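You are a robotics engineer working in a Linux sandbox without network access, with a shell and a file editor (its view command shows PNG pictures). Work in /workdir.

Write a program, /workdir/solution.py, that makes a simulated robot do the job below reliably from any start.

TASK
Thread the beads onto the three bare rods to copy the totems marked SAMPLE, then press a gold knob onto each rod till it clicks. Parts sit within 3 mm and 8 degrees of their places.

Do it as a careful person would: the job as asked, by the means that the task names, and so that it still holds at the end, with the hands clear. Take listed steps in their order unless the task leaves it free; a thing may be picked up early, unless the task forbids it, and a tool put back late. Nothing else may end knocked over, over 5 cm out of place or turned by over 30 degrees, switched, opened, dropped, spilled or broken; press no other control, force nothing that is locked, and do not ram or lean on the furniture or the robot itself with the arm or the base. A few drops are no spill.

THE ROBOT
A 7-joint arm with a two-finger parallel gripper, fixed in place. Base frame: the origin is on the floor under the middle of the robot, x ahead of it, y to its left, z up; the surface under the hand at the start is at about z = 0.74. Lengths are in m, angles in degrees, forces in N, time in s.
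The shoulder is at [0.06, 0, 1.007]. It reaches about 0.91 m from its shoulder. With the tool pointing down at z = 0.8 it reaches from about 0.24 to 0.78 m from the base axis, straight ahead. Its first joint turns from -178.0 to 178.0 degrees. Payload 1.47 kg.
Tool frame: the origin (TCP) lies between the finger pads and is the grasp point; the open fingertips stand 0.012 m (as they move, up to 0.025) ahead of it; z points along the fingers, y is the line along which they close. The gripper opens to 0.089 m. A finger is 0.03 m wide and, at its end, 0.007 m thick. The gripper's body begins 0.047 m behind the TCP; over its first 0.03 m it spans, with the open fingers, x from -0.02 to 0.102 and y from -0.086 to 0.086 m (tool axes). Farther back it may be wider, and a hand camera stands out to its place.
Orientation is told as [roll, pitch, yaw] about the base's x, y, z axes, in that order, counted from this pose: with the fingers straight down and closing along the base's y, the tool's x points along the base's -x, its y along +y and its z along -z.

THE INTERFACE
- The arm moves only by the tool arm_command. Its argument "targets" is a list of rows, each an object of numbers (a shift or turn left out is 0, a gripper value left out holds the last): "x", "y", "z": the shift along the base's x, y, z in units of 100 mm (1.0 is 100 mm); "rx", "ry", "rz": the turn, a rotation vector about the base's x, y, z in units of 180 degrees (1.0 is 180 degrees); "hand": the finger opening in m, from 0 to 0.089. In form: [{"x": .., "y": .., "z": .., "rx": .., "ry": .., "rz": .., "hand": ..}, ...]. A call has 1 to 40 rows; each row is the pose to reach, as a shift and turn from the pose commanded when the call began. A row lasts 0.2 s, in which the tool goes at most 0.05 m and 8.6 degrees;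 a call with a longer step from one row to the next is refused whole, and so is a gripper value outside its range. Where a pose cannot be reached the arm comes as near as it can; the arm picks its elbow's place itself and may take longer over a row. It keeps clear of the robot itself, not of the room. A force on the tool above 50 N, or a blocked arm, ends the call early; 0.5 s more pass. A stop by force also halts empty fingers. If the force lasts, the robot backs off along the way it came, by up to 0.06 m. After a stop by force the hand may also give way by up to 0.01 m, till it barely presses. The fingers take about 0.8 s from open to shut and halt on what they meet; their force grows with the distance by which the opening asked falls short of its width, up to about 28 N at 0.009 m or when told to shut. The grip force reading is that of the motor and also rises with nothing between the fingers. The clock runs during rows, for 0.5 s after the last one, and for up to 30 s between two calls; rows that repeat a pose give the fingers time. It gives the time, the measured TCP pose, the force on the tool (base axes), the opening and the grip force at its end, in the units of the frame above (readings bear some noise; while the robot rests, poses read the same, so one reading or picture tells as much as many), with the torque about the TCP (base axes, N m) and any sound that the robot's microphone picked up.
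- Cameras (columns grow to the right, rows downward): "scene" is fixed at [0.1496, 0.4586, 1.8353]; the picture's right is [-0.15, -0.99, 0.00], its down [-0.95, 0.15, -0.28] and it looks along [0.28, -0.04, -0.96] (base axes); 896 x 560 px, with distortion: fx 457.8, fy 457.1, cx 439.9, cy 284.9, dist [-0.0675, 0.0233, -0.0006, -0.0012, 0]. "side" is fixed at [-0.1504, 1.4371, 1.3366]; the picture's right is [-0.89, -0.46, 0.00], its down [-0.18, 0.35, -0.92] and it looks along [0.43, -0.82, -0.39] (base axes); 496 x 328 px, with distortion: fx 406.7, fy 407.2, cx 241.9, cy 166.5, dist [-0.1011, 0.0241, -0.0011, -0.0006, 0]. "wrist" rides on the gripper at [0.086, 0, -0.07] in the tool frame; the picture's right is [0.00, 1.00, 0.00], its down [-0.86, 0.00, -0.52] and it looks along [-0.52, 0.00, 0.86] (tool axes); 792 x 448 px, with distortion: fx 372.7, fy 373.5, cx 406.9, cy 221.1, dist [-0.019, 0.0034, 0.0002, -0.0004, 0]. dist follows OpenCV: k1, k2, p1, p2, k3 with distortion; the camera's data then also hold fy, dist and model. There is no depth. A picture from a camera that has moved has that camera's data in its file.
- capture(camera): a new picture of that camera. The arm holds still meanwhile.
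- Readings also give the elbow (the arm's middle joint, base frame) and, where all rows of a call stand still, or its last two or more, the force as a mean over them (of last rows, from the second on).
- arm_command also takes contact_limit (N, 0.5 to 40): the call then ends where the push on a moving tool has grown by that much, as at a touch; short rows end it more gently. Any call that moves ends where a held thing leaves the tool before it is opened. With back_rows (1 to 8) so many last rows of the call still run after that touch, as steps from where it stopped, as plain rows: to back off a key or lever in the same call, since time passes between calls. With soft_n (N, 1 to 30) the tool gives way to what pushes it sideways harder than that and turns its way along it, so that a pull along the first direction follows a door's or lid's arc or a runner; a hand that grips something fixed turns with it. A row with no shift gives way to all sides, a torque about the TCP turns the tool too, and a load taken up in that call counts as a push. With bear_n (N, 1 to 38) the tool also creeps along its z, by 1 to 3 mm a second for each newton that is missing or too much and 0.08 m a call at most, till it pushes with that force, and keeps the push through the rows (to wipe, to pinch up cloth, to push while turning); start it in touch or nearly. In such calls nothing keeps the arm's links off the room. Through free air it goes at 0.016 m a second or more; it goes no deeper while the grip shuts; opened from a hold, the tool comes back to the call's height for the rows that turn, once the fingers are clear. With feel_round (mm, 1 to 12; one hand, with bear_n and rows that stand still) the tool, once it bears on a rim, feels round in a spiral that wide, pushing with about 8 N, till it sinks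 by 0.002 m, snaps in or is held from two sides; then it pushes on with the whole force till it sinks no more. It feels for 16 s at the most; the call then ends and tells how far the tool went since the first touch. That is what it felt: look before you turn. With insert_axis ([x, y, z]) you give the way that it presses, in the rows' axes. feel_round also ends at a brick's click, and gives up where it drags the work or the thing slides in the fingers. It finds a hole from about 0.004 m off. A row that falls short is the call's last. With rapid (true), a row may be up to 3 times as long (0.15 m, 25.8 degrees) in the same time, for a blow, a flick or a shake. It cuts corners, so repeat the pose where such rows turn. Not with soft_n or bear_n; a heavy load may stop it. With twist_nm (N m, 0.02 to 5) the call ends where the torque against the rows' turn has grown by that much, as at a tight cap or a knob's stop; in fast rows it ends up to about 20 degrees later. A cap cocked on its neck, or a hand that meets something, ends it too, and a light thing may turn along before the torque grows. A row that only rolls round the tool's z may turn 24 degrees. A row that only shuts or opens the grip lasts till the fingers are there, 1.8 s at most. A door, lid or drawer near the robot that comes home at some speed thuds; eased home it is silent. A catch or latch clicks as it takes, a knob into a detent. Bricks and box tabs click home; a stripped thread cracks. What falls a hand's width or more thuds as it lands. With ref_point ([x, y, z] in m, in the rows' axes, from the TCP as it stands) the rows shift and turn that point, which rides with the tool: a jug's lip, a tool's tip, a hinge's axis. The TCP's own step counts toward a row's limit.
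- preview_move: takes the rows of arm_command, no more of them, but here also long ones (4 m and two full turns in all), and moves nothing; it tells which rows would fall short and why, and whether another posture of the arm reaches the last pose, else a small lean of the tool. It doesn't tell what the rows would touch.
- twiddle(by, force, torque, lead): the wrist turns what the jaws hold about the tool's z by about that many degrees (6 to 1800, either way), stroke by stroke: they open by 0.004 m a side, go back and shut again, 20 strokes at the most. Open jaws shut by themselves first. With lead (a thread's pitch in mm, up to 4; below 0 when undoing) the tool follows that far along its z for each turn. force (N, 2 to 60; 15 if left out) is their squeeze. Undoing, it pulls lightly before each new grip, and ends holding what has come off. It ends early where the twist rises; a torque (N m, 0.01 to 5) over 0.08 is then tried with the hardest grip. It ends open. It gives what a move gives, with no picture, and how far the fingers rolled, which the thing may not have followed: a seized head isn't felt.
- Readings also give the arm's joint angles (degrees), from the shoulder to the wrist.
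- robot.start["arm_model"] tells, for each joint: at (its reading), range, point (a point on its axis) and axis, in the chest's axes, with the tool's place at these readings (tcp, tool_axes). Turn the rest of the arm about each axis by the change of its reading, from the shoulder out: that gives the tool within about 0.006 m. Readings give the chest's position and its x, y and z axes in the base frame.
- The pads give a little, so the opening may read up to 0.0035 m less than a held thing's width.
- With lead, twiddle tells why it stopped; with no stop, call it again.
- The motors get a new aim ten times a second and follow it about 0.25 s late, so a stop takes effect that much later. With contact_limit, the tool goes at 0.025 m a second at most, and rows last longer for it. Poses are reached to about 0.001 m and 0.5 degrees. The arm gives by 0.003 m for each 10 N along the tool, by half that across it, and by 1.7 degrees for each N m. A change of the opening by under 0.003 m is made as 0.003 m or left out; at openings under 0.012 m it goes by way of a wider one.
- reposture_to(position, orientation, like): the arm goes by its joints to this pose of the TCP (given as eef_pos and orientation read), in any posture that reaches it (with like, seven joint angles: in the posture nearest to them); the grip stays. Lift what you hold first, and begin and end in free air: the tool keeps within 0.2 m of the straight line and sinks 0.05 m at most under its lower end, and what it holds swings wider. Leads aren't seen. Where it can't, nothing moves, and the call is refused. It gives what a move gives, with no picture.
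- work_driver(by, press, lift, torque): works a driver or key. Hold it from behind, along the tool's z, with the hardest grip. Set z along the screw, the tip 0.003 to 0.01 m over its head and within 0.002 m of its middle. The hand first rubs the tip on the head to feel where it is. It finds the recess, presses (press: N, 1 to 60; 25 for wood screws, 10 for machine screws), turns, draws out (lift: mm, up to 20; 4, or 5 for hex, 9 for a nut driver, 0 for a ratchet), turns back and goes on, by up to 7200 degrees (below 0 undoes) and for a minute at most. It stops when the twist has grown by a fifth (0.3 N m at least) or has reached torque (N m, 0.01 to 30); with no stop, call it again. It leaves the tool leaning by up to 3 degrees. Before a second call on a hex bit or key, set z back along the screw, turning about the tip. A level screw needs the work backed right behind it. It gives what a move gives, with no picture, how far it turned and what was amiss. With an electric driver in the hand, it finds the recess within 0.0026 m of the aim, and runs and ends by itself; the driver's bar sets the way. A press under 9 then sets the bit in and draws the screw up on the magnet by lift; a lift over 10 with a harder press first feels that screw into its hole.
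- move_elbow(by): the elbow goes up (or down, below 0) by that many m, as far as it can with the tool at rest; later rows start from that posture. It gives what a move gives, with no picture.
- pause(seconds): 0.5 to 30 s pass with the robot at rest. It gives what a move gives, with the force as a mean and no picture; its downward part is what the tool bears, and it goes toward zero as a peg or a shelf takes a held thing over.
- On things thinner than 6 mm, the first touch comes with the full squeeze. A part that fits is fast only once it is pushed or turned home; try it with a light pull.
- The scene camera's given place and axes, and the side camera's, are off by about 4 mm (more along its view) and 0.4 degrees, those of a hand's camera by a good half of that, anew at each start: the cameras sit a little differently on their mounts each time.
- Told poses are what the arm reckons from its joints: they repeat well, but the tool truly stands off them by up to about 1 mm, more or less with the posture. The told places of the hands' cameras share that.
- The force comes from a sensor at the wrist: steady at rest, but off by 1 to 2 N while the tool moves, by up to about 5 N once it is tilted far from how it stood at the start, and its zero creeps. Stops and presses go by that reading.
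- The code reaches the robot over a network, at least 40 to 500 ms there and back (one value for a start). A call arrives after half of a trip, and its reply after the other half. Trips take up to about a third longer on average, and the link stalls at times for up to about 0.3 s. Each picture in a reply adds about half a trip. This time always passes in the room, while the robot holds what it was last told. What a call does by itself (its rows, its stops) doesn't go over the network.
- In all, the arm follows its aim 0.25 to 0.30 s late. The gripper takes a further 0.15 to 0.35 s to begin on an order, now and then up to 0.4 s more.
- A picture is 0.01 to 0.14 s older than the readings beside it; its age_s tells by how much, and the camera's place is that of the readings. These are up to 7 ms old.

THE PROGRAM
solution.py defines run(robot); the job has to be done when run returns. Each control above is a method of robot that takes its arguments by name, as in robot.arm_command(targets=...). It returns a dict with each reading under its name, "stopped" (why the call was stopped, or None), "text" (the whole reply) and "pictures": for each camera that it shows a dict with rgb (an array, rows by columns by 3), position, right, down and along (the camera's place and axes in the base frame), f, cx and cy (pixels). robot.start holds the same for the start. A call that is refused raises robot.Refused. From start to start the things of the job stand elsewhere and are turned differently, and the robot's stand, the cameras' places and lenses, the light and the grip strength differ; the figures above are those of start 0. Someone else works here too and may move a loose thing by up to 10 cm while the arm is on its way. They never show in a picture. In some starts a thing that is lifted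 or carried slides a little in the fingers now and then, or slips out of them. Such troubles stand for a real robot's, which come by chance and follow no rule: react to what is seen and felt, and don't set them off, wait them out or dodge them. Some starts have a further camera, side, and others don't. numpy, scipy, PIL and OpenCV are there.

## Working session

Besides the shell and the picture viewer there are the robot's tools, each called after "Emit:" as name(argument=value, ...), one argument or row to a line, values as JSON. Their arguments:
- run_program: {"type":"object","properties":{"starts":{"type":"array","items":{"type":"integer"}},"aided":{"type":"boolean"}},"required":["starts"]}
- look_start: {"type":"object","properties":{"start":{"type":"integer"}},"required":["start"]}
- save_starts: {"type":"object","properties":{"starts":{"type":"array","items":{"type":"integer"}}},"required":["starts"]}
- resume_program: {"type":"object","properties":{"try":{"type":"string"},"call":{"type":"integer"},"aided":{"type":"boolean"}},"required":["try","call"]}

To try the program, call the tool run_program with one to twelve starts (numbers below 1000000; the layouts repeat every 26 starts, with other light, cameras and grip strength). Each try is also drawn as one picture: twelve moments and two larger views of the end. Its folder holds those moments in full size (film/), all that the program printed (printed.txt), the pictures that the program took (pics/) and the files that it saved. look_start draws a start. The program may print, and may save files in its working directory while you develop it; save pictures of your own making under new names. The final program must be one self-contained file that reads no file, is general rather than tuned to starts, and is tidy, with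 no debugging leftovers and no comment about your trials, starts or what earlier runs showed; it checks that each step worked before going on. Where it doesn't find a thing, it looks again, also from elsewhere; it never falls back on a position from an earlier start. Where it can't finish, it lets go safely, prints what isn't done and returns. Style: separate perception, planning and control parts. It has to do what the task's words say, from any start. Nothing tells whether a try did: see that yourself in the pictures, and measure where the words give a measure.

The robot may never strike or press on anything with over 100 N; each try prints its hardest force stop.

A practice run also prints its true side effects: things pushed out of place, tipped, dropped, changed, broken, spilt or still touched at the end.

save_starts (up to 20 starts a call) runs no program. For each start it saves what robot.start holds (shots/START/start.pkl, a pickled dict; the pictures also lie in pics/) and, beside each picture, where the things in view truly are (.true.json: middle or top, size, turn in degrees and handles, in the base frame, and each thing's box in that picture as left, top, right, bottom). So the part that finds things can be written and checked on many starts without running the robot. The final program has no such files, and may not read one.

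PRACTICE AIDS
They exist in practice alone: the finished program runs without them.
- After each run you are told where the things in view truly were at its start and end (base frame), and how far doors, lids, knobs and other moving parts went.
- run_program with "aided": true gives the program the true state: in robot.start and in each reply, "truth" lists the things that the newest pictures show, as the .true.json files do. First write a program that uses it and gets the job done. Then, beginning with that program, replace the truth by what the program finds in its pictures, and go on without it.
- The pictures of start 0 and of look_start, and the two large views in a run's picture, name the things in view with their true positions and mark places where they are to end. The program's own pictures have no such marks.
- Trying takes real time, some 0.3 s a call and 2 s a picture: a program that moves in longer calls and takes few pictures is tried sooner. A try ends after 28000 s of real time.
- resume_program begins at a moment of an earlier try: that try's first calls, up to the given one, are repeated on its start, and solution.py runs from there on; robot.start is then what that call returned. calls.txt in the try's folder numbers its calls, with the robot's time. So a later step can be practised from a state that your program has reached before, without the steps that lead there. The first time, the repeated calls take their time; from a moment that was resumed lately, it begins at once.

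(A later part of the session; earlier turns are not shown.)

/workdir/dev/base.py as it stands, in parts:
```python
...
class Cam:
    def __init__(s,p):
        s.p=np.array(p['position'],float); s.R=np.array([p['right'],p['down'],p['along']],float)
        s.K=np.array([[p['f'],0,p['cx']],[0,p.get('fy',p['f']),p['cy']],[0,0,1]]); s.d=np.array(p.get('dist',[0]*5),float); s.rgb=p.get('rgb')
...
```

```bash
cd /workdir; cat > tmp/sheet.py <<'E'
import sys,pickle,glob,cv2,numpy as np
run=sys.argv[1]; ids=[int(x) for x in sys.argv[2].split(',')]; cols=int(sys.argv[3]) if len(sys.argv)>3 else 2
ims=[]
for i in ids:
    f=glob.glob(f'/workdir/runs/{run}*/snap_{i:03d}_*.pkl')[0]
    im=pickle.load(open(f,'rb'))['pic']['rgb'][:,:,::-1].copy()
    im=cv2.resize(im,(792,448)) if im.shape[1]!=792 else im
    cv2.putText(im,f.split('/')[-1][5:-4],(5,20),0,0.6,(0,255,255),1); ims.append(im)
while len(ims)%cols: ims.append(np.zeros_like(ims[0]))
cv2.imwrite('/workdir/tmp/v.png',np.vstack([np.hstack(ims[i:i+cols]) for i in range(0,len(ims),cols)]))
E
python3 tmp/sheet.py 006 1,2,3,6,8,9,10,11; cut -c1-170 runs/006_start21/printed.txt | grep -v snap | head -24
```

```text
165.0303030054095 0.0
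go [0.4796, 0.0501, 0.9996] e [-0.4  0.1 -0.4] [ 0.  -0.1 -0.2] q [ 78 -25 -62 122 -23  72 -71] F [-0.2, 0.0, 0.0] T [-0.01, -0.03, 0.0] w 0.0888 0.0 t 3.3  
go [0.4801, 0.0499, 0.9606] e [ 0.1 -0.1  0.6] [-0.1  0.1  0.3] q [ 78 -21 -65 126 -21  65 -66] F [-0.1, 0.0, 0.1] T [0.0, -0.01, 0.0] w 0.0888 0.0 t 4.3  
go [0.48, 0.0499, 0.9596] e [ 0.  -0.1 -0.4] [ 0.2 -0.  -0.2] q [ 61 -14 -51 127 -12  62  16] F [-0.1, 0.0, 0.0] T [0.0, -0.03, 0.01] w 0.0888 0.0 t 7.6  
go [0.4802, 0.0498, 0.9602] e [ 0.2 -0.2  0.2] [-0.1 -0.2 -0.1] q [ 47 -30 -39 148 -39  36  37] F [-0.4, -0.3, -0.5] T [0.0, -0.1, -0.01] w 0.0888 0.1 t 9.3  
go [0.4803, 0.0503, 0.9599] e [ 0.3  0.3 -0.1] [-0.1 -0.1  0. ] q [ 38 -10 -30 127  -6  61 101] F [-0.3, -0.2, 0.1] T [0.03, -0.05, 0.0] w 0.0888 0.2 t 12.8  
go [0.4795, -0.0348, 0.9401] e [-0.5  0.2  0.1] [-0.   0.4  0.1] q [ 47 -11 -50 129 -10  59   3] F [-0.1, 0.0, -0.1] T [0.02, -0.02, 0.01] w 0.0888 0.1 t 16.2  
go [0.4801, 0.05, 0.9403] e [ 0.1 -0.   0.3] [ 0.  -0.1 -0. ] q [ 50 -10 -42 129  -8  58  13] F [-0.1, -0.1, 0.0] T [0.01, -0.03, 0.01] w 0.0888 0.0 t 17.7  
go [0.4801, 0.1349, 0.9396] e [ 0.1 -0.1 -0.4] [ 0.  -0.1  0.1] q [ 54  -4 -36 126  -3  58  20] F [-0.1, 0.0, 0.0] T [0.01, -0.03, 0.0] w 0.0888 0.0 t 19.2  
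go [0.4796, 0.0493, 0.9997] e [-0.4 -0.7 -0.3] [-0.1 -0.  -0. ] q [ 52 -14 -41 122 -10  68  15] F [-0.1, 0.2, -0.1] T [-0.02, -0.02, 0.0] w 0.0888 0.0 t 20.7  
go [0.6864, 0.2379, 0.9704] e [0.4 0.4 0.4] [ 0.1  0.1 -0.1] q [ 33  48 -27  50  20  86 -77] F [-0.1, -0.2, 0.0] T [0.04, -0.03, 0.01] w 0.0888 0.0 t 24.1  
go [0.6859, 0.2372, 0.8092] e [-0.1 -0.3 -0.8] [-0.3  0.  -0.2] q [ 37  53 -26  69  22  63 -80] F [-0.3, 0.0, 0.1] T [0.0, -0.05, 0.01] w 0.0888 0.0 t 26.0  
go [0.6862, 0.2381, 0.8106] e [0.2 0.6 0.6] [-0.1 -0.   0.3] q [ 50  62 -52  67  47  72  90] F [-0.2, 0.1, 0.2] T [-0.02, -0.02, 0.01] w 0.0888 0.1 t 31.7  
go [0.6526, 0.3765, 0.8196] e [-0.4 -0.5 -0.4] [-0.1 -0.1  0.1] q [ 41  60 -19  51  17  71 -97] F [-0.2, -0.2, -0.2] T [0.02, -0.02, -0.01] w 0.0888 0.0 t 38.4  
go [0.6532, 0.3775, 0.7862] e [0.2 0.5 1.2] [-0.1 -0.2 -0.1] q [ 34  53 -12  74  42  51 -90] F [-0.5, 0.1, 0.3] T [-0.06, -0.09, -0.06] w 0.0888 0.0 t 40.5  
go [0.4955, 0.3174, 0.8194] e [ 0.5 -0.6 -0.6] [0.1 0.1 0. ] q [ 55  25 -21 111  12  46 -99] F [-0.2, 0.0, 0.1] T [-0.01, -0.03, 0.0] w 0.0888 0.1 t 42.6  
go [0.4948, 0.3175, 0.7851] e [-0.2 -0.5  0.1] [-0.1  0.1 -0. ] q [  42   26  -12  119   51   36 -107] F [-0.2, -0.1, 0.5] T [-0.05, -0.05, -0.02] w 0.0888 0.0 t 44.8  
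go [0.3273, 0.3102, 0.8197] e [-0.7  1.2 -0.3] [ 0.2 -0.1  0.1] q [ 62   3 -13 141   1  36 -91] F [-0.1, 0.0, 0.0] T [0.0, -0.02, 0.0] w 0.0888 0.0 t 47.1  
go [0.3283, 0.3083, 0.7847] e [ 0.3 -0.7 -0.3] [ 0.2  0.4 -0. ] q [  52    7   -9  145   57   29 -117] F [-0.2, 0.0, 0.4] T [-0.04, -0.04, -0.02] w 0.0888 0.1 t 49.2  
go [0.321, 0.4557, 0.8203] e [-0.   0.7  0.3] [ 0.  -0.1  0. ] q [ 72  22 -12 115   6  44 -94] F [-0.1, 0.2, 0.0] T [-0.03, -0.01, 0.0] w 0.0888 0.0 t 51.5  
go [0.321, 0.4547, 0.7854] e [-0.  -0.3  0.4] [-0.  -0.   0.1] q [  58   23   -3  123   48   33 -106] F [-0.1, 0.0, 0.5] T [-0.04, -0.05, -0.01] w 0.0888 0.1 t 53.6  
go [0.3927, 0.508, 0.8197] e [ 0.7  0.  -0.3] [-0.1  0.1 -0. ] q [ 67  36 -13  92  10  53 -96] F [-0.2, -0.1, 0.0] T [0.01, -0.03, -0.01] w 0.0888 0.1 t 55.6  
go [0.3918, 0.5077, 0.7854] e [-0.2 -0.3  0.4] [ 0.1  0.  -0.2] q [ 55  35  -4 104  43  38 -98] F [0.0, -0.2, 0.6] T [-0.04, -0.05, -0.01] w 0.0888 0.1 t 57.7  
go [0.392, 0.5078, 0.9795] e [ 0.  -0.2 -0.5] [0.2 0.1 0.1] q [ 78  30 -30  78  15  76  -9] F [-0.1, 0.0, 0.1] T [0.0, -0.02, 0.01] w 0.0888 0.0 t 60.4  
```

View /workdir/tmp/v.png

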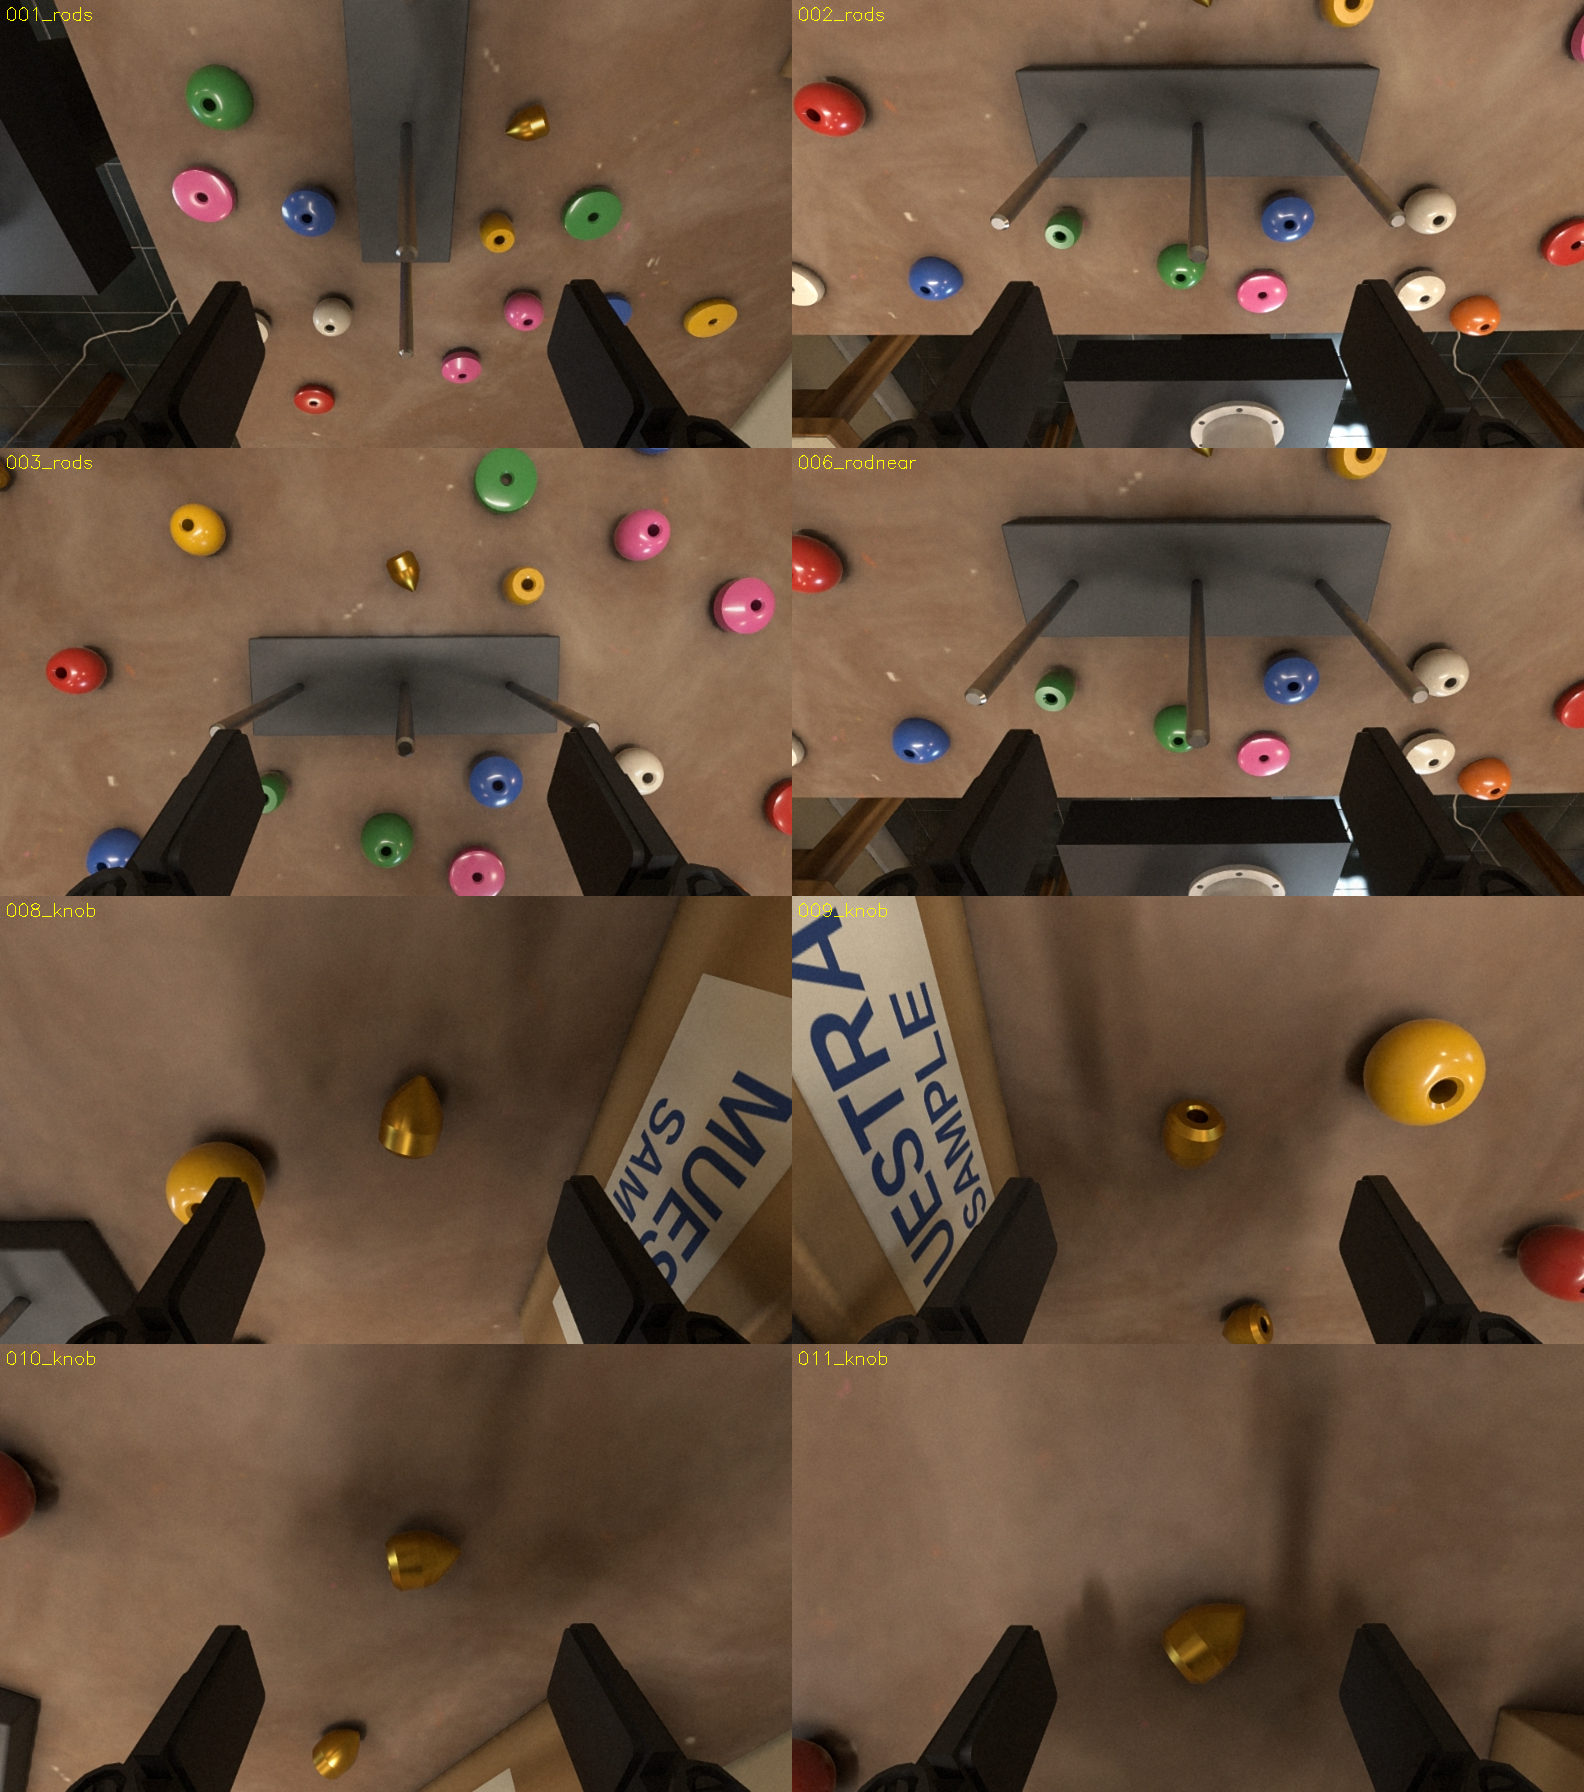

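```bash
cd /workdir; cat > tmp/crop.py <<'E'
import sys,pickle,glob,cv2,numpy as np
def load(run,i):
    return pickle.load(open(glob.glob(f'/workdir/runs/{run}*/snap_{i:03d}_*.pkl')[0],'rb'))
def crop(im,u,v,h,S=300):
    M=np.array([[2*h/S,0,u-h+h/S],[0,2*h/S,v-h+h/S]])
    return cv2.warpAffine(im,M,(S,S),flags=cv2.INTER_CUBIC|cv2.WARP_INVERSE_MAP)
def sheet(ims,cols=5,name='/workdir/tmp/v.png',rgb=True):
    ims=list(ims)
    while len(ims)%cols: ims.append(np.zeros_like(ims[0]))
    o=np.vstack([np.hstack(ims[i:i+cols]) for i in range(0,len(ims),cols)])
    cv2.imwrite(name,o[:,:,::-1] if rgb else o)
E
python3 - <<'E'
import sys; sys.path.insert(0,'/workdir/tmp')
from crop import *
L=lambda i: load('006',i)['pic']['rgb']
ims=[crop(L(6),185,248,20),crop(L(6),406,290,20),crop(L(6),628,245,20),crop(L(3),405,298,20),crop(L(2),406,252,20)]
ims+=[crop(L(8),411,220,50),crop(L(9),401,235,50),crop(L(10),422,215,50),crop(L(11),412,298,50),crop(L(3),403,122,30)]
for i in (12,14,16,18,22): ims.append(crop(L(i),407,210,70))
for i in (13,15,17,19,23): ims.append(crop(L(i),407,290,80))
sheet(ims)
E
```

```text
(no output)
```

View /workdir/tmp/v.png

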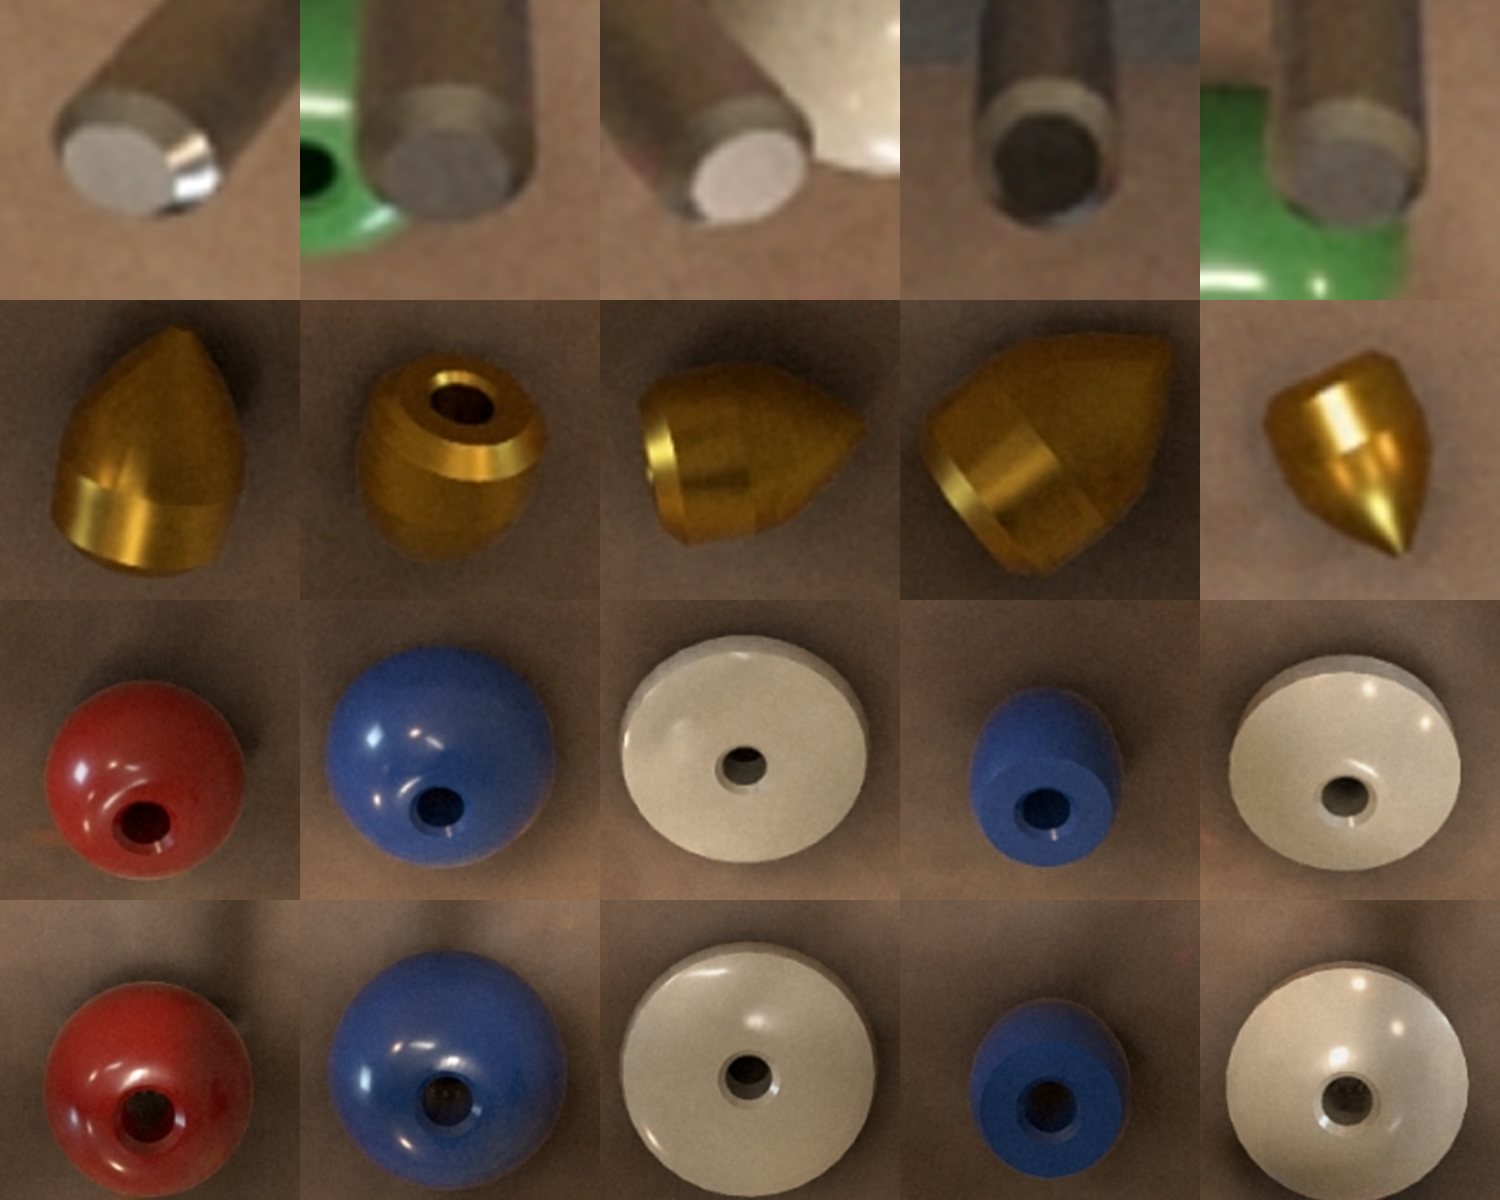

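```bash
cd /workdir; python3 -c "import matplotlib; print(matplotlib.__version__)"; cat > tmp/col.py <<'E'
import sys,json; sys.path.insert(0,'/workdir/dev'); sys.path.insert(0,'/workdir/tmp')
from base import *
import collections
D=collections.defaultdict(list)
for s in range(26):
    st=pickle.load(open(f'shots/{s}/start.pkl','rb'))
    for cam in ('scene','wrist'):
        c=Cam(st['pictures'][cam]); im=c.rgb.astype(float)
        t=json.load(open(f'shots/{s}/pics/000_{cam}.true.json'))['things']
        tabs=[];its=[]
        for x in t:
            if 'bead' not in x['name'] or 'box' not in x: continue
            b=x['box']; w=b[2]-b[0]; h=b[3]-b[1]
            if min(w,h)<0.7*max(w,h) or w<10: continue
            a=np.linspace(0,6.28,40); ring=np.c_[np.cos(a),np.sin(a)]
            m=np.array([b[0]+b[2],b[1]+b[3]])/2-0.5
            g=lambda p: np.median(im[np.clip(p[:,1].round().astype(int),0,im.shape[0]-1),np.clip(p[:,0].round().astype(int),0,im.shape[1]-1)],axis=0)
            its.append((x['name'],g(m+ring*[w,h]*0.33),g(m+ring*[w,h]*0.85)))
        if not its: continue
        T=np.median([i[2] for i in its],axis=0)
        print(s,cam,T,np.round(np.log(T/T[1]),2)[[0,2]],end=' | ' if cam=='scene' else '\n')
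        for n,f,bk in its:
            D[n.split()[0],cam].append(np.r_[f/T*T.mean()/bk.mean()*1.0]); 
            D['table',cam].append(bk/T)
print()
ref=np.array([1.3,0.97,0.75])
for k in sorted(D):
    v=np.array(D[k])*ref; hsv=cv2.cvtColor((v/ v.max(1,keepdims=True)).astype(np.float32)[None],cv2.COLOR_RGB2HSV)[0]
    h=(hsv[:,0]+60)%360-60
    P=lambda a:np.percentile(a,[0,5,50,95,100]).round(2)
    print(k,len(v),'h',P(h).round(),'s',P(hsv[:,1]),'v',P(v.max(1)/1.3))
E
python3 tmp/col.py
```

```text
0 scene [119.5  95.   79. ] [ 0.23 -0.18] | 0 wrist [116.   90.   70.5] [ 0.25 -0.24]
1 scene [129. 104.  85.] [ 0.22 -0.2 ] | 1 wrist [138.  109.   86.5] [ 0.24 -0.23]
2 scene [118. 104.  93.] [ 0.13 -0.11] | 2 wrist [143.5  123.75 108.25] [ 0.15 -0.13]
3 scene [118.5  94.   73.5] [ 0.23 -0.25] | 3 wrist [128.5  101.5   79.25] [ 0.24 -0.25]
4 scene [144.  126.5 109.5] [ 0.13 -0.14] | 4 wrist [105.  87.  70.] [ 0.19 -0.22]
5 scene [116.  93.  78.] [ 0.22 -0.18] | 5 wrist [109.5  85.   68. ] [ 0.25 -0.22]
6 scene [117.  100.5  84. ] [ 0.15 -0.18] | 6 wrist [136.5 114.5  94. ] [ 0.18 -0.2 ]
7 scene [97. 73. 54.] [ 0.28 -0.3 ] | 7 wrist [114.75  86.75  62.5 ] [ 0.28 -0.33]
8 scene [154.75 132.75 108.5 ] [ 0.15 -0.2 ] | 8 wrist [142.5 111.   85. ] [ 0.25 -0.27]
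9 scene [127.5 105.   86. ] [ 0.19 -0.2 ] | 9 wrist [132.  112.5  94.5] [ 0.16 -0.17]
10 scene [102.5  77.   58. ] [ 0.29 -0.28] | 10 wrist [116.25  87.75  64.  ] [ 0.28 -0.32]
11 scene [117.   100.    80.75] [ 0.16 -0.21] | 11 wrist [131.75 104.    80.  ] [ 0.24 -0.26]
12 scene [169.5  140.75 112.75] [ 0.19 -0.22] | 12 wrist [182. 151. 117.] [ 0.19 -0.26]
13 scene [111.  86.  72.] [ 0.26 -0.18] | 13 wrist [125.  94.  72.] [ 0.29 -0.27]
14 scene [123. 105.  86.] [ 0.16 -0.2 ] | 14 wrist [151.75 127.   105.5 ] [ 0.18 -0.19]
15 scene [113.   92.   73.5] [ 0.21 -0.22] | 15 wrist [130.5 100.5  78. ] [ 0.26 -0.25]
16 scene [100.5  83.5  70.5] [ 0.19 -0.17] | 16 wrist [115.5  92.   75. ] [ 0.23 -0.2 ]
17 scene [111.75  99.25  85.5 ] [ 0.12 -0.15] | 17 wrist [120.5  99.   78. ] [ 0.2  -0.24]
18 scene [136. 107.  90.] [ 0.24 -0.17] | 18 wrist [126.5   98.75  79.25] [ 0.25 -0.22]
19 scene [123.5  98.   76. ] [ 0.23 -0.25] | 19 wrist [142.   113.25  88.75] [ 0.23 -0.24]
20 scene [142.75 116.    90.  ] [ 0.21 -0.25] | 20 wrist [127.5 101.5  81.5] [ 0.23 -0.22]
21 scene [122.   93.   72.5] [ 0.27 -0.25] | 21 wrist [106.5  82.   63. ] [ 0.26 -0.26]
22 scene [139. 105.  77.] [ 0.28 -0.31] | 22 wrist [144.5 108.   73. ] [ 0.29 -0.39]
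23 scene [146.  111.5  88. ] [ 0.27 -0.24] | 23 wrist [129.75  98.75  76.  ] [ 0.27 -0.26]
24 scene [106.5  83.   64. ] [ 0.25 -0.26] | 24 wrist [111.5  99.5  83. ] [ 0.11 -0.18]
25 scene [109.   89.5  75. ] [ 0.2  -0.18] | 25 wrist [117.   98.5  84. ] [ 0.17 -0.16]

('blue', 'scene') 101 h [ 24. 222. 225. 231. 254.] s [0.12 0.25 0.5  0.56 0.61] v [0.73 0.8  0.98 1.2  1.78]
('blue', 'wrist') 67 h [221. 222. 224. 228. 238.] s [0.23 0.42 0.52 0.57 0.59] v [0.58 0.75 1.04 1.18 1.26]
('green', 'scene') 51 h [ 20.  81. 103. 109. 111.] s [0.15 0.24 0.5  0.55 0.56] v [0.72 0.73 0.9  1.35 1.47]
('green', 'wrist') 32 h [ 66.  89. 107. 112. 116.] s [0.24 0.34 0.51 0.54 0.56] v [0.58 0.63 0.84 1.07 1.39]
('orange', 'scene') 23 h [21. 21. 22. 23. 24.] s [0.8  0.81 0.85 0.87 0.88] v [1.33 1.34 1.48 1.59 1.67]
('orange', 'wrist') 18 h [20. 20. 22. 23. 23.] s [0.73 0.77 0.82 0.86 0.87] v [0.38 1.1  1.43 1.61 1.74]
('pink', 'scene') 50 h [-21. -18. -15. -13.   5.] s [0.46 0.53 0.57 0.6  0.62] v [0.38 1.48 1.63 1.81 1.87]
('pink', 'wrist') 41 h [-22. -21. -17. -15. -14.] s [0.45 0.53 0.57 0.59 0.59] v [1.3  1.5  1.65 1.83 1.89]
('red', 'scene') 26 h [4. 5. 5. 6. 7.] s [0.78 0.78 0.81 0.85 0.85] v [1.14 1.16 1.33 1.46 1.52]
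('red', 'wrist') 16 h [5. 5. 5. 6. 6.] s [0.75 0.76 0.81 0.84 0.86] v [1.01 1.05 1.3  1.41 1.42]
('table', 'scene') 374 h [21. 22. 24. 26. 27.] s [0.36 0.38 0.42 0.47 0.51] v [0.75 0.84 1.   1.12 1.28]
('table', 'wrist') 271 h [19. 22. 24. 26. 35.] s [0.26 0.38 0.42 0.47 0.77] v [0.76 0.86 1.   1.12 1.18]
('white', 'scene') 73 h [25. 27. 30. 34. 43.] s [0.19 0.22 0.29 0.33 0.36] v [1.45 1.51 1.7  1.89 1.96]
('white', 'wrist') 56 h [20. 26. 30. 32. 34.] s [0.13 0.16 0.26 0.3  0.33] v [1.18 1.25 1.69 1.87 1.98]
('yellow', 'scene') 50 h [28. 31. 38. 41. 45.] s [0.23 0.28 0.81 0.88 0.89] v [1.33 1.44 1.73 1.93 2.14]
('yellow', 'wrist') 41 h [29. 34. 38. 41. 46.] s [0.2  0.48 0.84 0.9  0.91] v [0.93 1.04 1.61 2.1  2.22]Traceback (most recent call last):
  File "<string>", line 1, in <module>
    import matplotlib; print(matplotlib.__version__)
    ^^^^^^^^^^^^^^^^^
ModuleNotFoundError: No module named 'matplotlib'
```

```bash
cd /workdir; cat > dev/fit0.py <<'E'
import sys; sys.path.insert(0,'/workdir/dev'); sys.path.insert(0,'/workdir/tmp')
import numpy as np, cv2, pickle, glob
from scipy.spatial.transform import Rotation as Rot
from scipy.ndimage import gaussian_filter1d
from scipy.optimize import least_squares
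from crop import *
UP=np.array([0,0,1.])
class View:
    def __init__(s,p):
        s.p0=np.array(p['position'],float); R=np.array([p['right'],p['down'],p['along']],float); u,_,v=np.linalg.svd(R); s.R0=u@v
        s.p,s.R=s.p0,s.R0
        s.f=np.array([p['f'],p['fy']]); s.c=np.array([p['cx'],p['cy']]); s.d=np.array(p['dist'],float); s.rgb=p['rgb']
        s.F=cv2.cvtColor(s.rgb.astype(np.float32),cv2.COLOR_RGB2YCrCb)*np.float32([0.5,1,1])
    def fix(s,e,dp=0):
        s.p=s.p0+e[:3]@s.R0+dp; s.R=Rot.from_rotvec(e[3:6]).as_matrix()@s.R0
    def proj(s,P):
        c=(np.asarray(P)-s.p)@s.R.T; x=c[...,0]/c[...,2]; y=c[...,1]/c[...,2]; r=x*x+y*y
        k1,k2,p1,p2,k3=s.d; g=1+r*(k1+r*(k2+r*k3))
        return np.stack([x*g+2*p1*x*y+p2*(r+2*x*x),y*g+p1*(r+2*y*y)+2*p2*x*y],-1)*s.f+s.c
    def ray(s,uv):
        K=np.array([[s.f[0],0,s.c[0]],[0,s.f[1],s.c[1]],[0,0,1]])
        n=cv2.undistortPoints(np.array(uv,float).reshape(-1,1,2),K,s.d).reshape(-1,2)
        d=np.c_[n,np.ones(len(n))]@s.R
        return d/np.linalg.norm(d,axis=1,keepdims=True)
    def onz(s,uv,z):
        d=s.ray(uv); return s.p+d*((z-s.p[2])/d[:,2:3])
def frame(a):
    a=a/np.linalg.norm(a); u=np.cross(a,[0,0,1.] if abs(a[2])<0.9 else [1.,0,0]); u/=np.linalg.norm(u); return np.c_[u,np.cross(a,u),a]
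A=np.linspace(0,2*np.pi,64,endpoint=False); CS=np.c_[np.cos(A),np.sin(A)]
def cloud(prof):
    prof=np.asarray(prof,float)/1000
    return np.concatenate([np.c_[r*CS,np.full(len(A),z)] for r,z in prof])
def hull(v,P):
    uv=v.proj(P); i=cv2.convexHull(uv.astype(np.float32),returnPoints=False)[:,0]
    return uv[i]
def sdist(H,X):
    E=np.roll(H,-1,0)-H; L=np.linalg.norm(E,axis=1); k=L>1e-4; N=np.c_[E[k,1],-E[k,0]]/L[k,None]
    return (X@N.T-(N*H[k]).sum(1)).max(1)
def resample(H,step=2.0):
    E=np.roll(H,-1,0)-H; L=np.linalg.norm(E,axis=1); S=np.r_[0,np.cumsum(L)]
    t=np.linspace(0,S[-1],max(16,int(S[-1]/step)),endpoint=False); i=np.searchsorted(S,t,'right')-1
    return H[i]+E[i]*((t-S[i])/L[i])[:,None], np.c_[E[i,1],-E[i,0]]/L[i,None]
def edges(v,uv,n,reach):
    o=np.arange(-reach-2,reach+2.01,0.5); t=np.c_[-n[:,1],n[:,0]]
    pr=0
    for k in (-1,0,1):
        q=(uv[:,None]+k*t[:,None]+o[None,:,None]*n[:,None]).astype(np.float32)
        pr=pr+cv2.remap(v.F,q[...,0],q[...,1],cv2.INTER_CUBIC,borderMode=cv2.BORDER_REPLICATE)/3
    g=np.linalg.norm(gaussian_filter1d(pr,1.5,axis=1,order=1,mode='nearest'),axis=2)*2
    pk=(g[:,1:-1]>=g[:,:-2])&(g[:,1:-1]>g[:,2:])&(np.abs(o[1:-1])<=reach)
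    sc=np.where(pk,g[:,1:-1]*np.exp(-0.5*(o[1:-1]/reach)**2),0); j=sc.argmax(1)+1; r=np.arange(len(uv))
    a,b,c=g[r,j-1],g[r,j],g[r,j+1]
    off=o[j]+0.25*(a-c)/np.minimum(a-2*b+c,-1e-6)
    ok=(sc.max(1)>0)&(b>1.2)&(uv[:,0]>3)&(uv[:,1]>3)&(uv[:,0]<788)&(uv[:,1]<444)
    return (uv+off[:,None]*n)[ok],b[ok]
def draw(v,Hs,ctr,h,pts=None,S=400):
    im=crop(v.rgb,ctr[0],ctr[1],h,S).copy(); T=lambda x:((x-ctr+h)*S/(2*h)-0.5)
    for H in Hs: 
        for p in T(resample(H,3*2*h/S*2)[0]): cv2.circle(im,tuple(np.round(p).astype(int)),0,(0,255,255),-1)
    if pts is not None:
        for p in T(pts): cv2.circle(im,tuple(np.round(p).astype(int)),1,(255,0,255),-1)
    return im
E
cat > dev/ba.py <<'E'
from fit0 import *
import json
views={i:View(load('006',i)['pic']) for i in list(range(1,30))}
T={x['name'][:-5]:np.array(x['centre']) for x in json.load(open('/workdir/shots/21/pics/000_scene.true.json'))['things'] if 'bead' in x['name']}
del T['white ball']
def profiles(q):
    a=np.radians(np.linspace(-55.1,55.1,13))
    return dict(disc=[(q[0],0),(q[1],q[2]),(26,6),(q[1],12-q[2]),(q[0],12)],
      ball=[(19.5*np.cos(t)*q[3]+19.5*(1-q[3]),16+19.5*np.sin(t)) for t in a],
      barrel=[(q[4],0),(q[5],7),(15,14),(q[5],21),(q[4],28)],
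      diamond=[(q[6],0),(22.5,12-q[7]),(22.5,12+q[7]),(q[6],24)],
      bell=[(q[8],0),(q[9],3),(q[10],6),(q[11],10),(q[12],14),(q[13],18),(q[14],21),(q[15],24)])
H=dict(disc=12,ball=32,barrel=28,diamond=24,bell=24)
q0=np.array([22,25.5,3,1,12,14.3,10,4,22,24,23.7,22.3,20,17,14,10,4.6,1.3,0.0])
names=list(T); vi=list(views)
x=np.r_[np.zeros(6),q0,np.concatenate([T[n][:2]*1000 for n in names]),np.zeros(3*len(vi))]; x0=x.copy()
def unpack(x):
    e=np.r_[x[:3]/1000,np.radians(x[3:6])]; q=x[6:6+len(q0)]; P=x[6+len(q0):][:2*len(names)].reshape(-1,2)/1000; dv=x[-3*len(vi):].reshape(-1,3)/1000
    for k,i in enumerate(vi): views[i].fix(e,dv[k])
    return q,{n:np.r_[P[k],0.74] for k,n in enumerate(names)}
def models(q):
    pr=profiles(q); return {k:(cloud(pr[k]),cloud([(q[16],H[k]-q[17])])) for k in pr}
q,P=unpack(x); M=models(q); pairs=[]
for i,v in views.items():
    for n in names:
        c=P[n]+UP*0.012
        if (c-v.p)@v.R[2]<0.05 or np.linalg.norm(c-v.p)>0.36 or -(c-v.p)[2]/np.linalg.norm(c-v.p)<0.6: continue
        h=hull(v,M[n.split()[1]][0]+P[n])
        if h.min()<5 or h[:,0].max()>787 or h[:,1].max()>440: continue
        if (( h[:,1]>270)&((h[:,0]<275)|(h[:,0]>540))).any(): continue
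        pairs.append((i,n))
print(len(pairs))
for reach in (12,6,3,2,2):
    q,P=unpack(x); M=models(q); obs=[]
    for i,n in pairs:
        for j in (0,1):
            if j==1 and reach>4: continue
            h=hull(views[i],M[n.split()[1]][j]+P[n]); X,w=edges(views[i],*resample(h,3),min(reach,2) if j else reach); obs.append((i,n,j,X))
    def res(x):
        q,P=unpack(x); M=models(q)
        r=[(sdist(hull(views[i],M[n.split()[1]][j]+P[n]),X)-q[18]*(1-j)) for i,n,j,X in obs]
        return np.concatenate(r+[(x[6:6+len(q0)]-q0)*(1 if reach<4 else 10),x[-3*len(vi):]*3])
    # sparse jac
    from scipy.sparse import lil_matrix
    r0=res(x); S=lil_matrix((len(r0),len(x))); k=0
    for i,n,j,X in obs:
        m=len(X); S[k:k+m,:6+len(q0)]=1; a=6+len(q0)+2*names.index(n); S[k:k+m,a:a+2]=1; a=len(x)-3*len(vi)+3*vi.index(i); S[k:k+m,a:a+3]=1; k+=m
    S[k:k+len(q0),6:6+len(q0)]=1; k+=len(q0)
    for j in range(3*len(vi)): S[k+j,len(x)-3*len(vi)+j]=1
    from scipy.optimize._numdiff import approx_derivative,group_columns
    G=group_columns(S)
    for it in range(3):
        r=res(x); J=approx_derivative(res,x,method='2-point',abs_step=0.02,sparsity=(S.tocsr(),G)).toarray()
        w=1/(1+(r/(reach/4))**2); w[k-len(q0):]=1
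        x=x-np.linalg.solve(J.T@(J*w[:,None])+1e-6*np.eye(len(x)),J.T@(w*r))
    r=res(x); print(reach,'mad',np.median(np.abs(r)).round(3),x[:6].round(2))
q,P=unpack(x); M=models(q)
print(q.round(2)); print({n:((P[n]-T[n])[:2]*1000).round(1).tolist() for n in names}); print(x[-3*len(vi):].reshape(-1,3).round(1).T)
pickle.dump(x[:6],open('/workdir/tmp/he21.pkl','wb'))
ims=[]
for i,n in pairs:
    v=views[i]
    if np.linalg.norm(P[n]-v.p)<0.2:
        hs=[hull(v,m+P[n]) for m in M[n.split()[1]]]; ims.append(draw(v,hs,hs[0].mean(0),np.ptp(hs[0],axis=0).max()*0.6,S=300))
sheet(ims[:15])
E
time python3 dev/ba.py
```

```text
39
12 mad 0.556 [ 0.38  2.63  3.5  -0.13 -0.14 -0.26]
6 mad 0.502 [ 1.08  2.08  3.09 -0.   -0.02 -0.3 ]
3 mad 0.376 [ 0.65  1.94  3.34  0.01 -0.12 -0.31]
2 mad 0.328 [ 0.37  1.66  3.11  0.1  -0.17 -0.3 ]
2 mad 0.256 [ 0.02  1.91  2.92  0.05 -0.25 -0.28]
[21.67 24.52  3.27  1.03 12.36 14.37 10.    4.65 23.64 24.2  24.1  22.52
 20.65 18.09 14.   10.    4.5   1.37 -0.6 ]
{'green bell': [0.2, 0.9], 'pink disc': [-1.6, -0.9], 'yellow barrel': [0.0, 0.6], 'blue diamond': [-0.2, 0.7], 'blue bell': [0.1, 0.6], 'yellow disc': [0.0, 0.0], 'red ball': [-0.1, 1.5], 'white disc': [0.6, -0.2], 'green barrel': [0.1, 1.8], 'pink diamond': [0.7, 0.1], 'blue disc': [0.4, 2.8], 'orange bell': [0.4, 0.1], 'blue barrel': [-0.2, 1.7], 'white diamond': [-0.1, 0.1]}
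[[-0.2 -0.2  0.1 -0.1  0.1  0.1  0.   0.   0.   0.   0.  -0.   0.2 -0.
   0.   0.  -0.2  0.3 -0.1 -0.1  0.   0.1 -0.2  0.3 -0.1  0.  -0.  -0.3
   0.4]
 [-0.1 -0.1 -0.2  0.1  0.1  0.1  0.   0.   0.   0.   0.   0.  -0.1  0.1
  -0.1 -0.5 -0.   0.1  0.4 -0.1  0.   0.2  0.2 -0.2 -0.1  0.1 -0.1  0.
  -0. ]
 [ 0.3  0.  -0.1 -0.  -0.1 -0.1  0.1  0.   0.   0.   0.  -0.  -0.5  0.2
   0.1 -0.2  1.3 -0.2 -0.1  0.1  0.  -0.3 -0.1 -0.2 -0.7 -0.2 -0.3  0.1
   1.1]]
real	0m13.219s
user	0m12.387s
sys	0m0.615s
```

View /workdir/tmp/v.png

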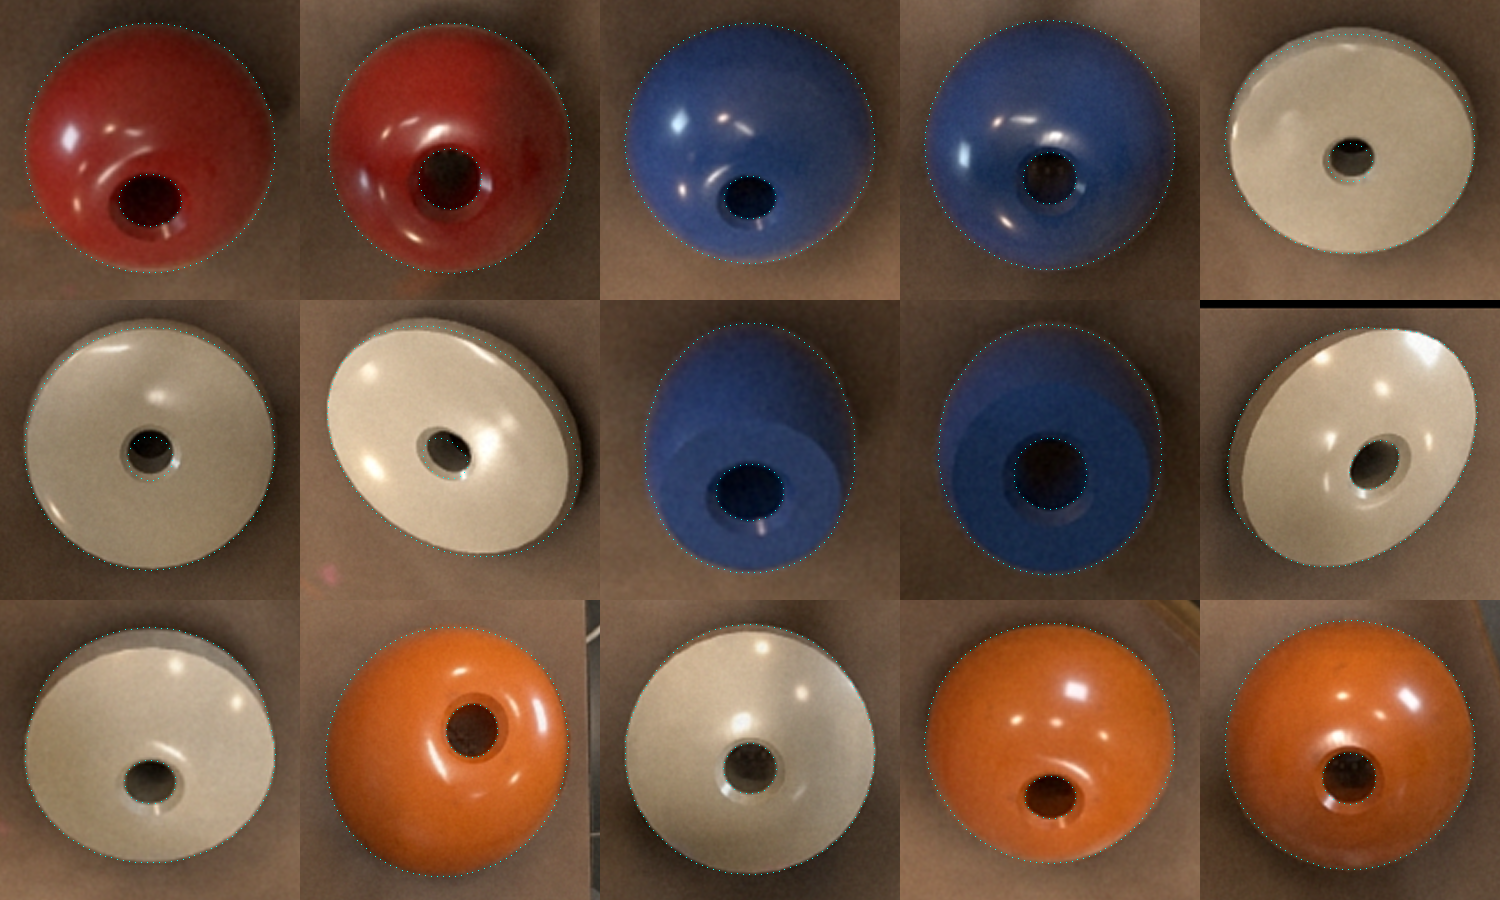

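```bash
cd /workdir; cat > dev/ba2.py <<'E'
from fit0 import *
he=pickle.load(open('/workdir/tmp/he21.pkl','rb')); e=np.r_[he[:3]/1000,np.radians(he[3:])]
views={i:View(load('006',i)['pic']) for i in list(range(1,30))}
for v in views.values(): v.fix(e)
np.set_printoptions(suppress=True,precision=2,linewidth=160)
def fit(models,x0,prior,reaches):
    x=x0.copy()
    for reach in reaches:
        obs=[edges(v,*resample(hull(v,P),1.5),reach)[0] for v,P in models(x)]
        res=lambda x: np.concatenate([sdist(hull(v,P),X) for (v,P),X in zip(models(x),obs)]+[(x-x0)*prior])
        x=least_squares(res,x,loss='cauchy',f_scale=reach/4,diff_step=None,x_scale=1.0).x
    print('mad',np.median(np.abs(res(x))))
    return x
# plate
def plate(x):
    c,s=np.cos(np.radians(x[2])),np.sin(np.radians(x[2]))
    P=np.array([[a*x[3]/2,b*x[4]/2,z] for a in np.linspace(-1,1,2) for b in (-1,1) for z in (0,x[5])])
    return (P@np.array([[c,s,0],[-s,c,0],[0,0,1]])+[x[0],x[1],740])/1000
x=fit(lambda x:[(views[i],plate(x)) for i in (2,3,5,6,7)],np.array([480,50,-90,250,80,14.]),0.01,(8,4,2)); print('plate',x)
ims=[]
for k,(y,z) in enumerate(((-35,894),(50,918),(135,894))):
    vs={0:(2,4,5,6,1),1:(1,2,3,4,5,6,7),2:(2,6,7)}[k]
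    m=lambda x:[(views[i],cloud([(x[3],0)])+x[:3]/1000) for i in vs]
    best=None
    x=fit(m,np.array([480,y,z,2.8]),np.array([0.01,0.01,0.01,3]),(5,3,2,1.5)); print('tip',x)
    for v,P in m(x): h=hull(v,P); ims.append(draw(v,[h,hull(v,cloud([(4,-1.3),(4,-30)])+x[:3]/1000)],h.mean(0),20,S=200))
sheet(ims,8)
# knobs
def kprof(q): return [(q[0],0),(q[1],q[2]),(q[1],q[3]),(q[4],q[3]+4),(q[5],q[3]+8),(q[6],q[3]+12),(q[7],q[3]+16),(0.8,q[8])]
def kaxis(p): a,t=np.radians(p[3:5]); return np.array([np.cos(a)*np.cos(t),np.sin(a)*np.cos(t),-np.sin(t)])
def kpts(pr,p): return (cloud(pr)-[0,0,0.012])@frame(kaxis(p)).T+p[:3]/1000
K=[((8,9),[686,237.5,752,80,15]),((10,11,9),[653,377,752,0,15]),((1,3),[569,46,752,-160,15])]
for ids,p in K:
    v=views[ids[0]]
    print(v.onz({8:[[420,180],[406,255]],10:[[458,208],[390,218]],1:[[507,133],[547,122]]}[ids[0]],0.752))
E
python3 dev/ba2.py
```

```text
mad 0.23593644297721994
plate [478.67  51.16 -89.98 250.83  76.76  18.44]
mad 0.3272801238711551
tip [480.43 -34.34 893.94   2.76]
mad 0.37072508141579874
tip [480.27  50.81 918.09   2.8 ]
mad 0.1751790391307182
tip [480.53 135.76 894.16   2.77]
[[0.69 0.26 0.75]
 [0.69 0.23 0.75]]
[[0.67 0.39 0.75]
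 [0.65 0.37 0.75]]
[[0.56 0.04 0.75]
 [0.59 0.05 0.75]]
```

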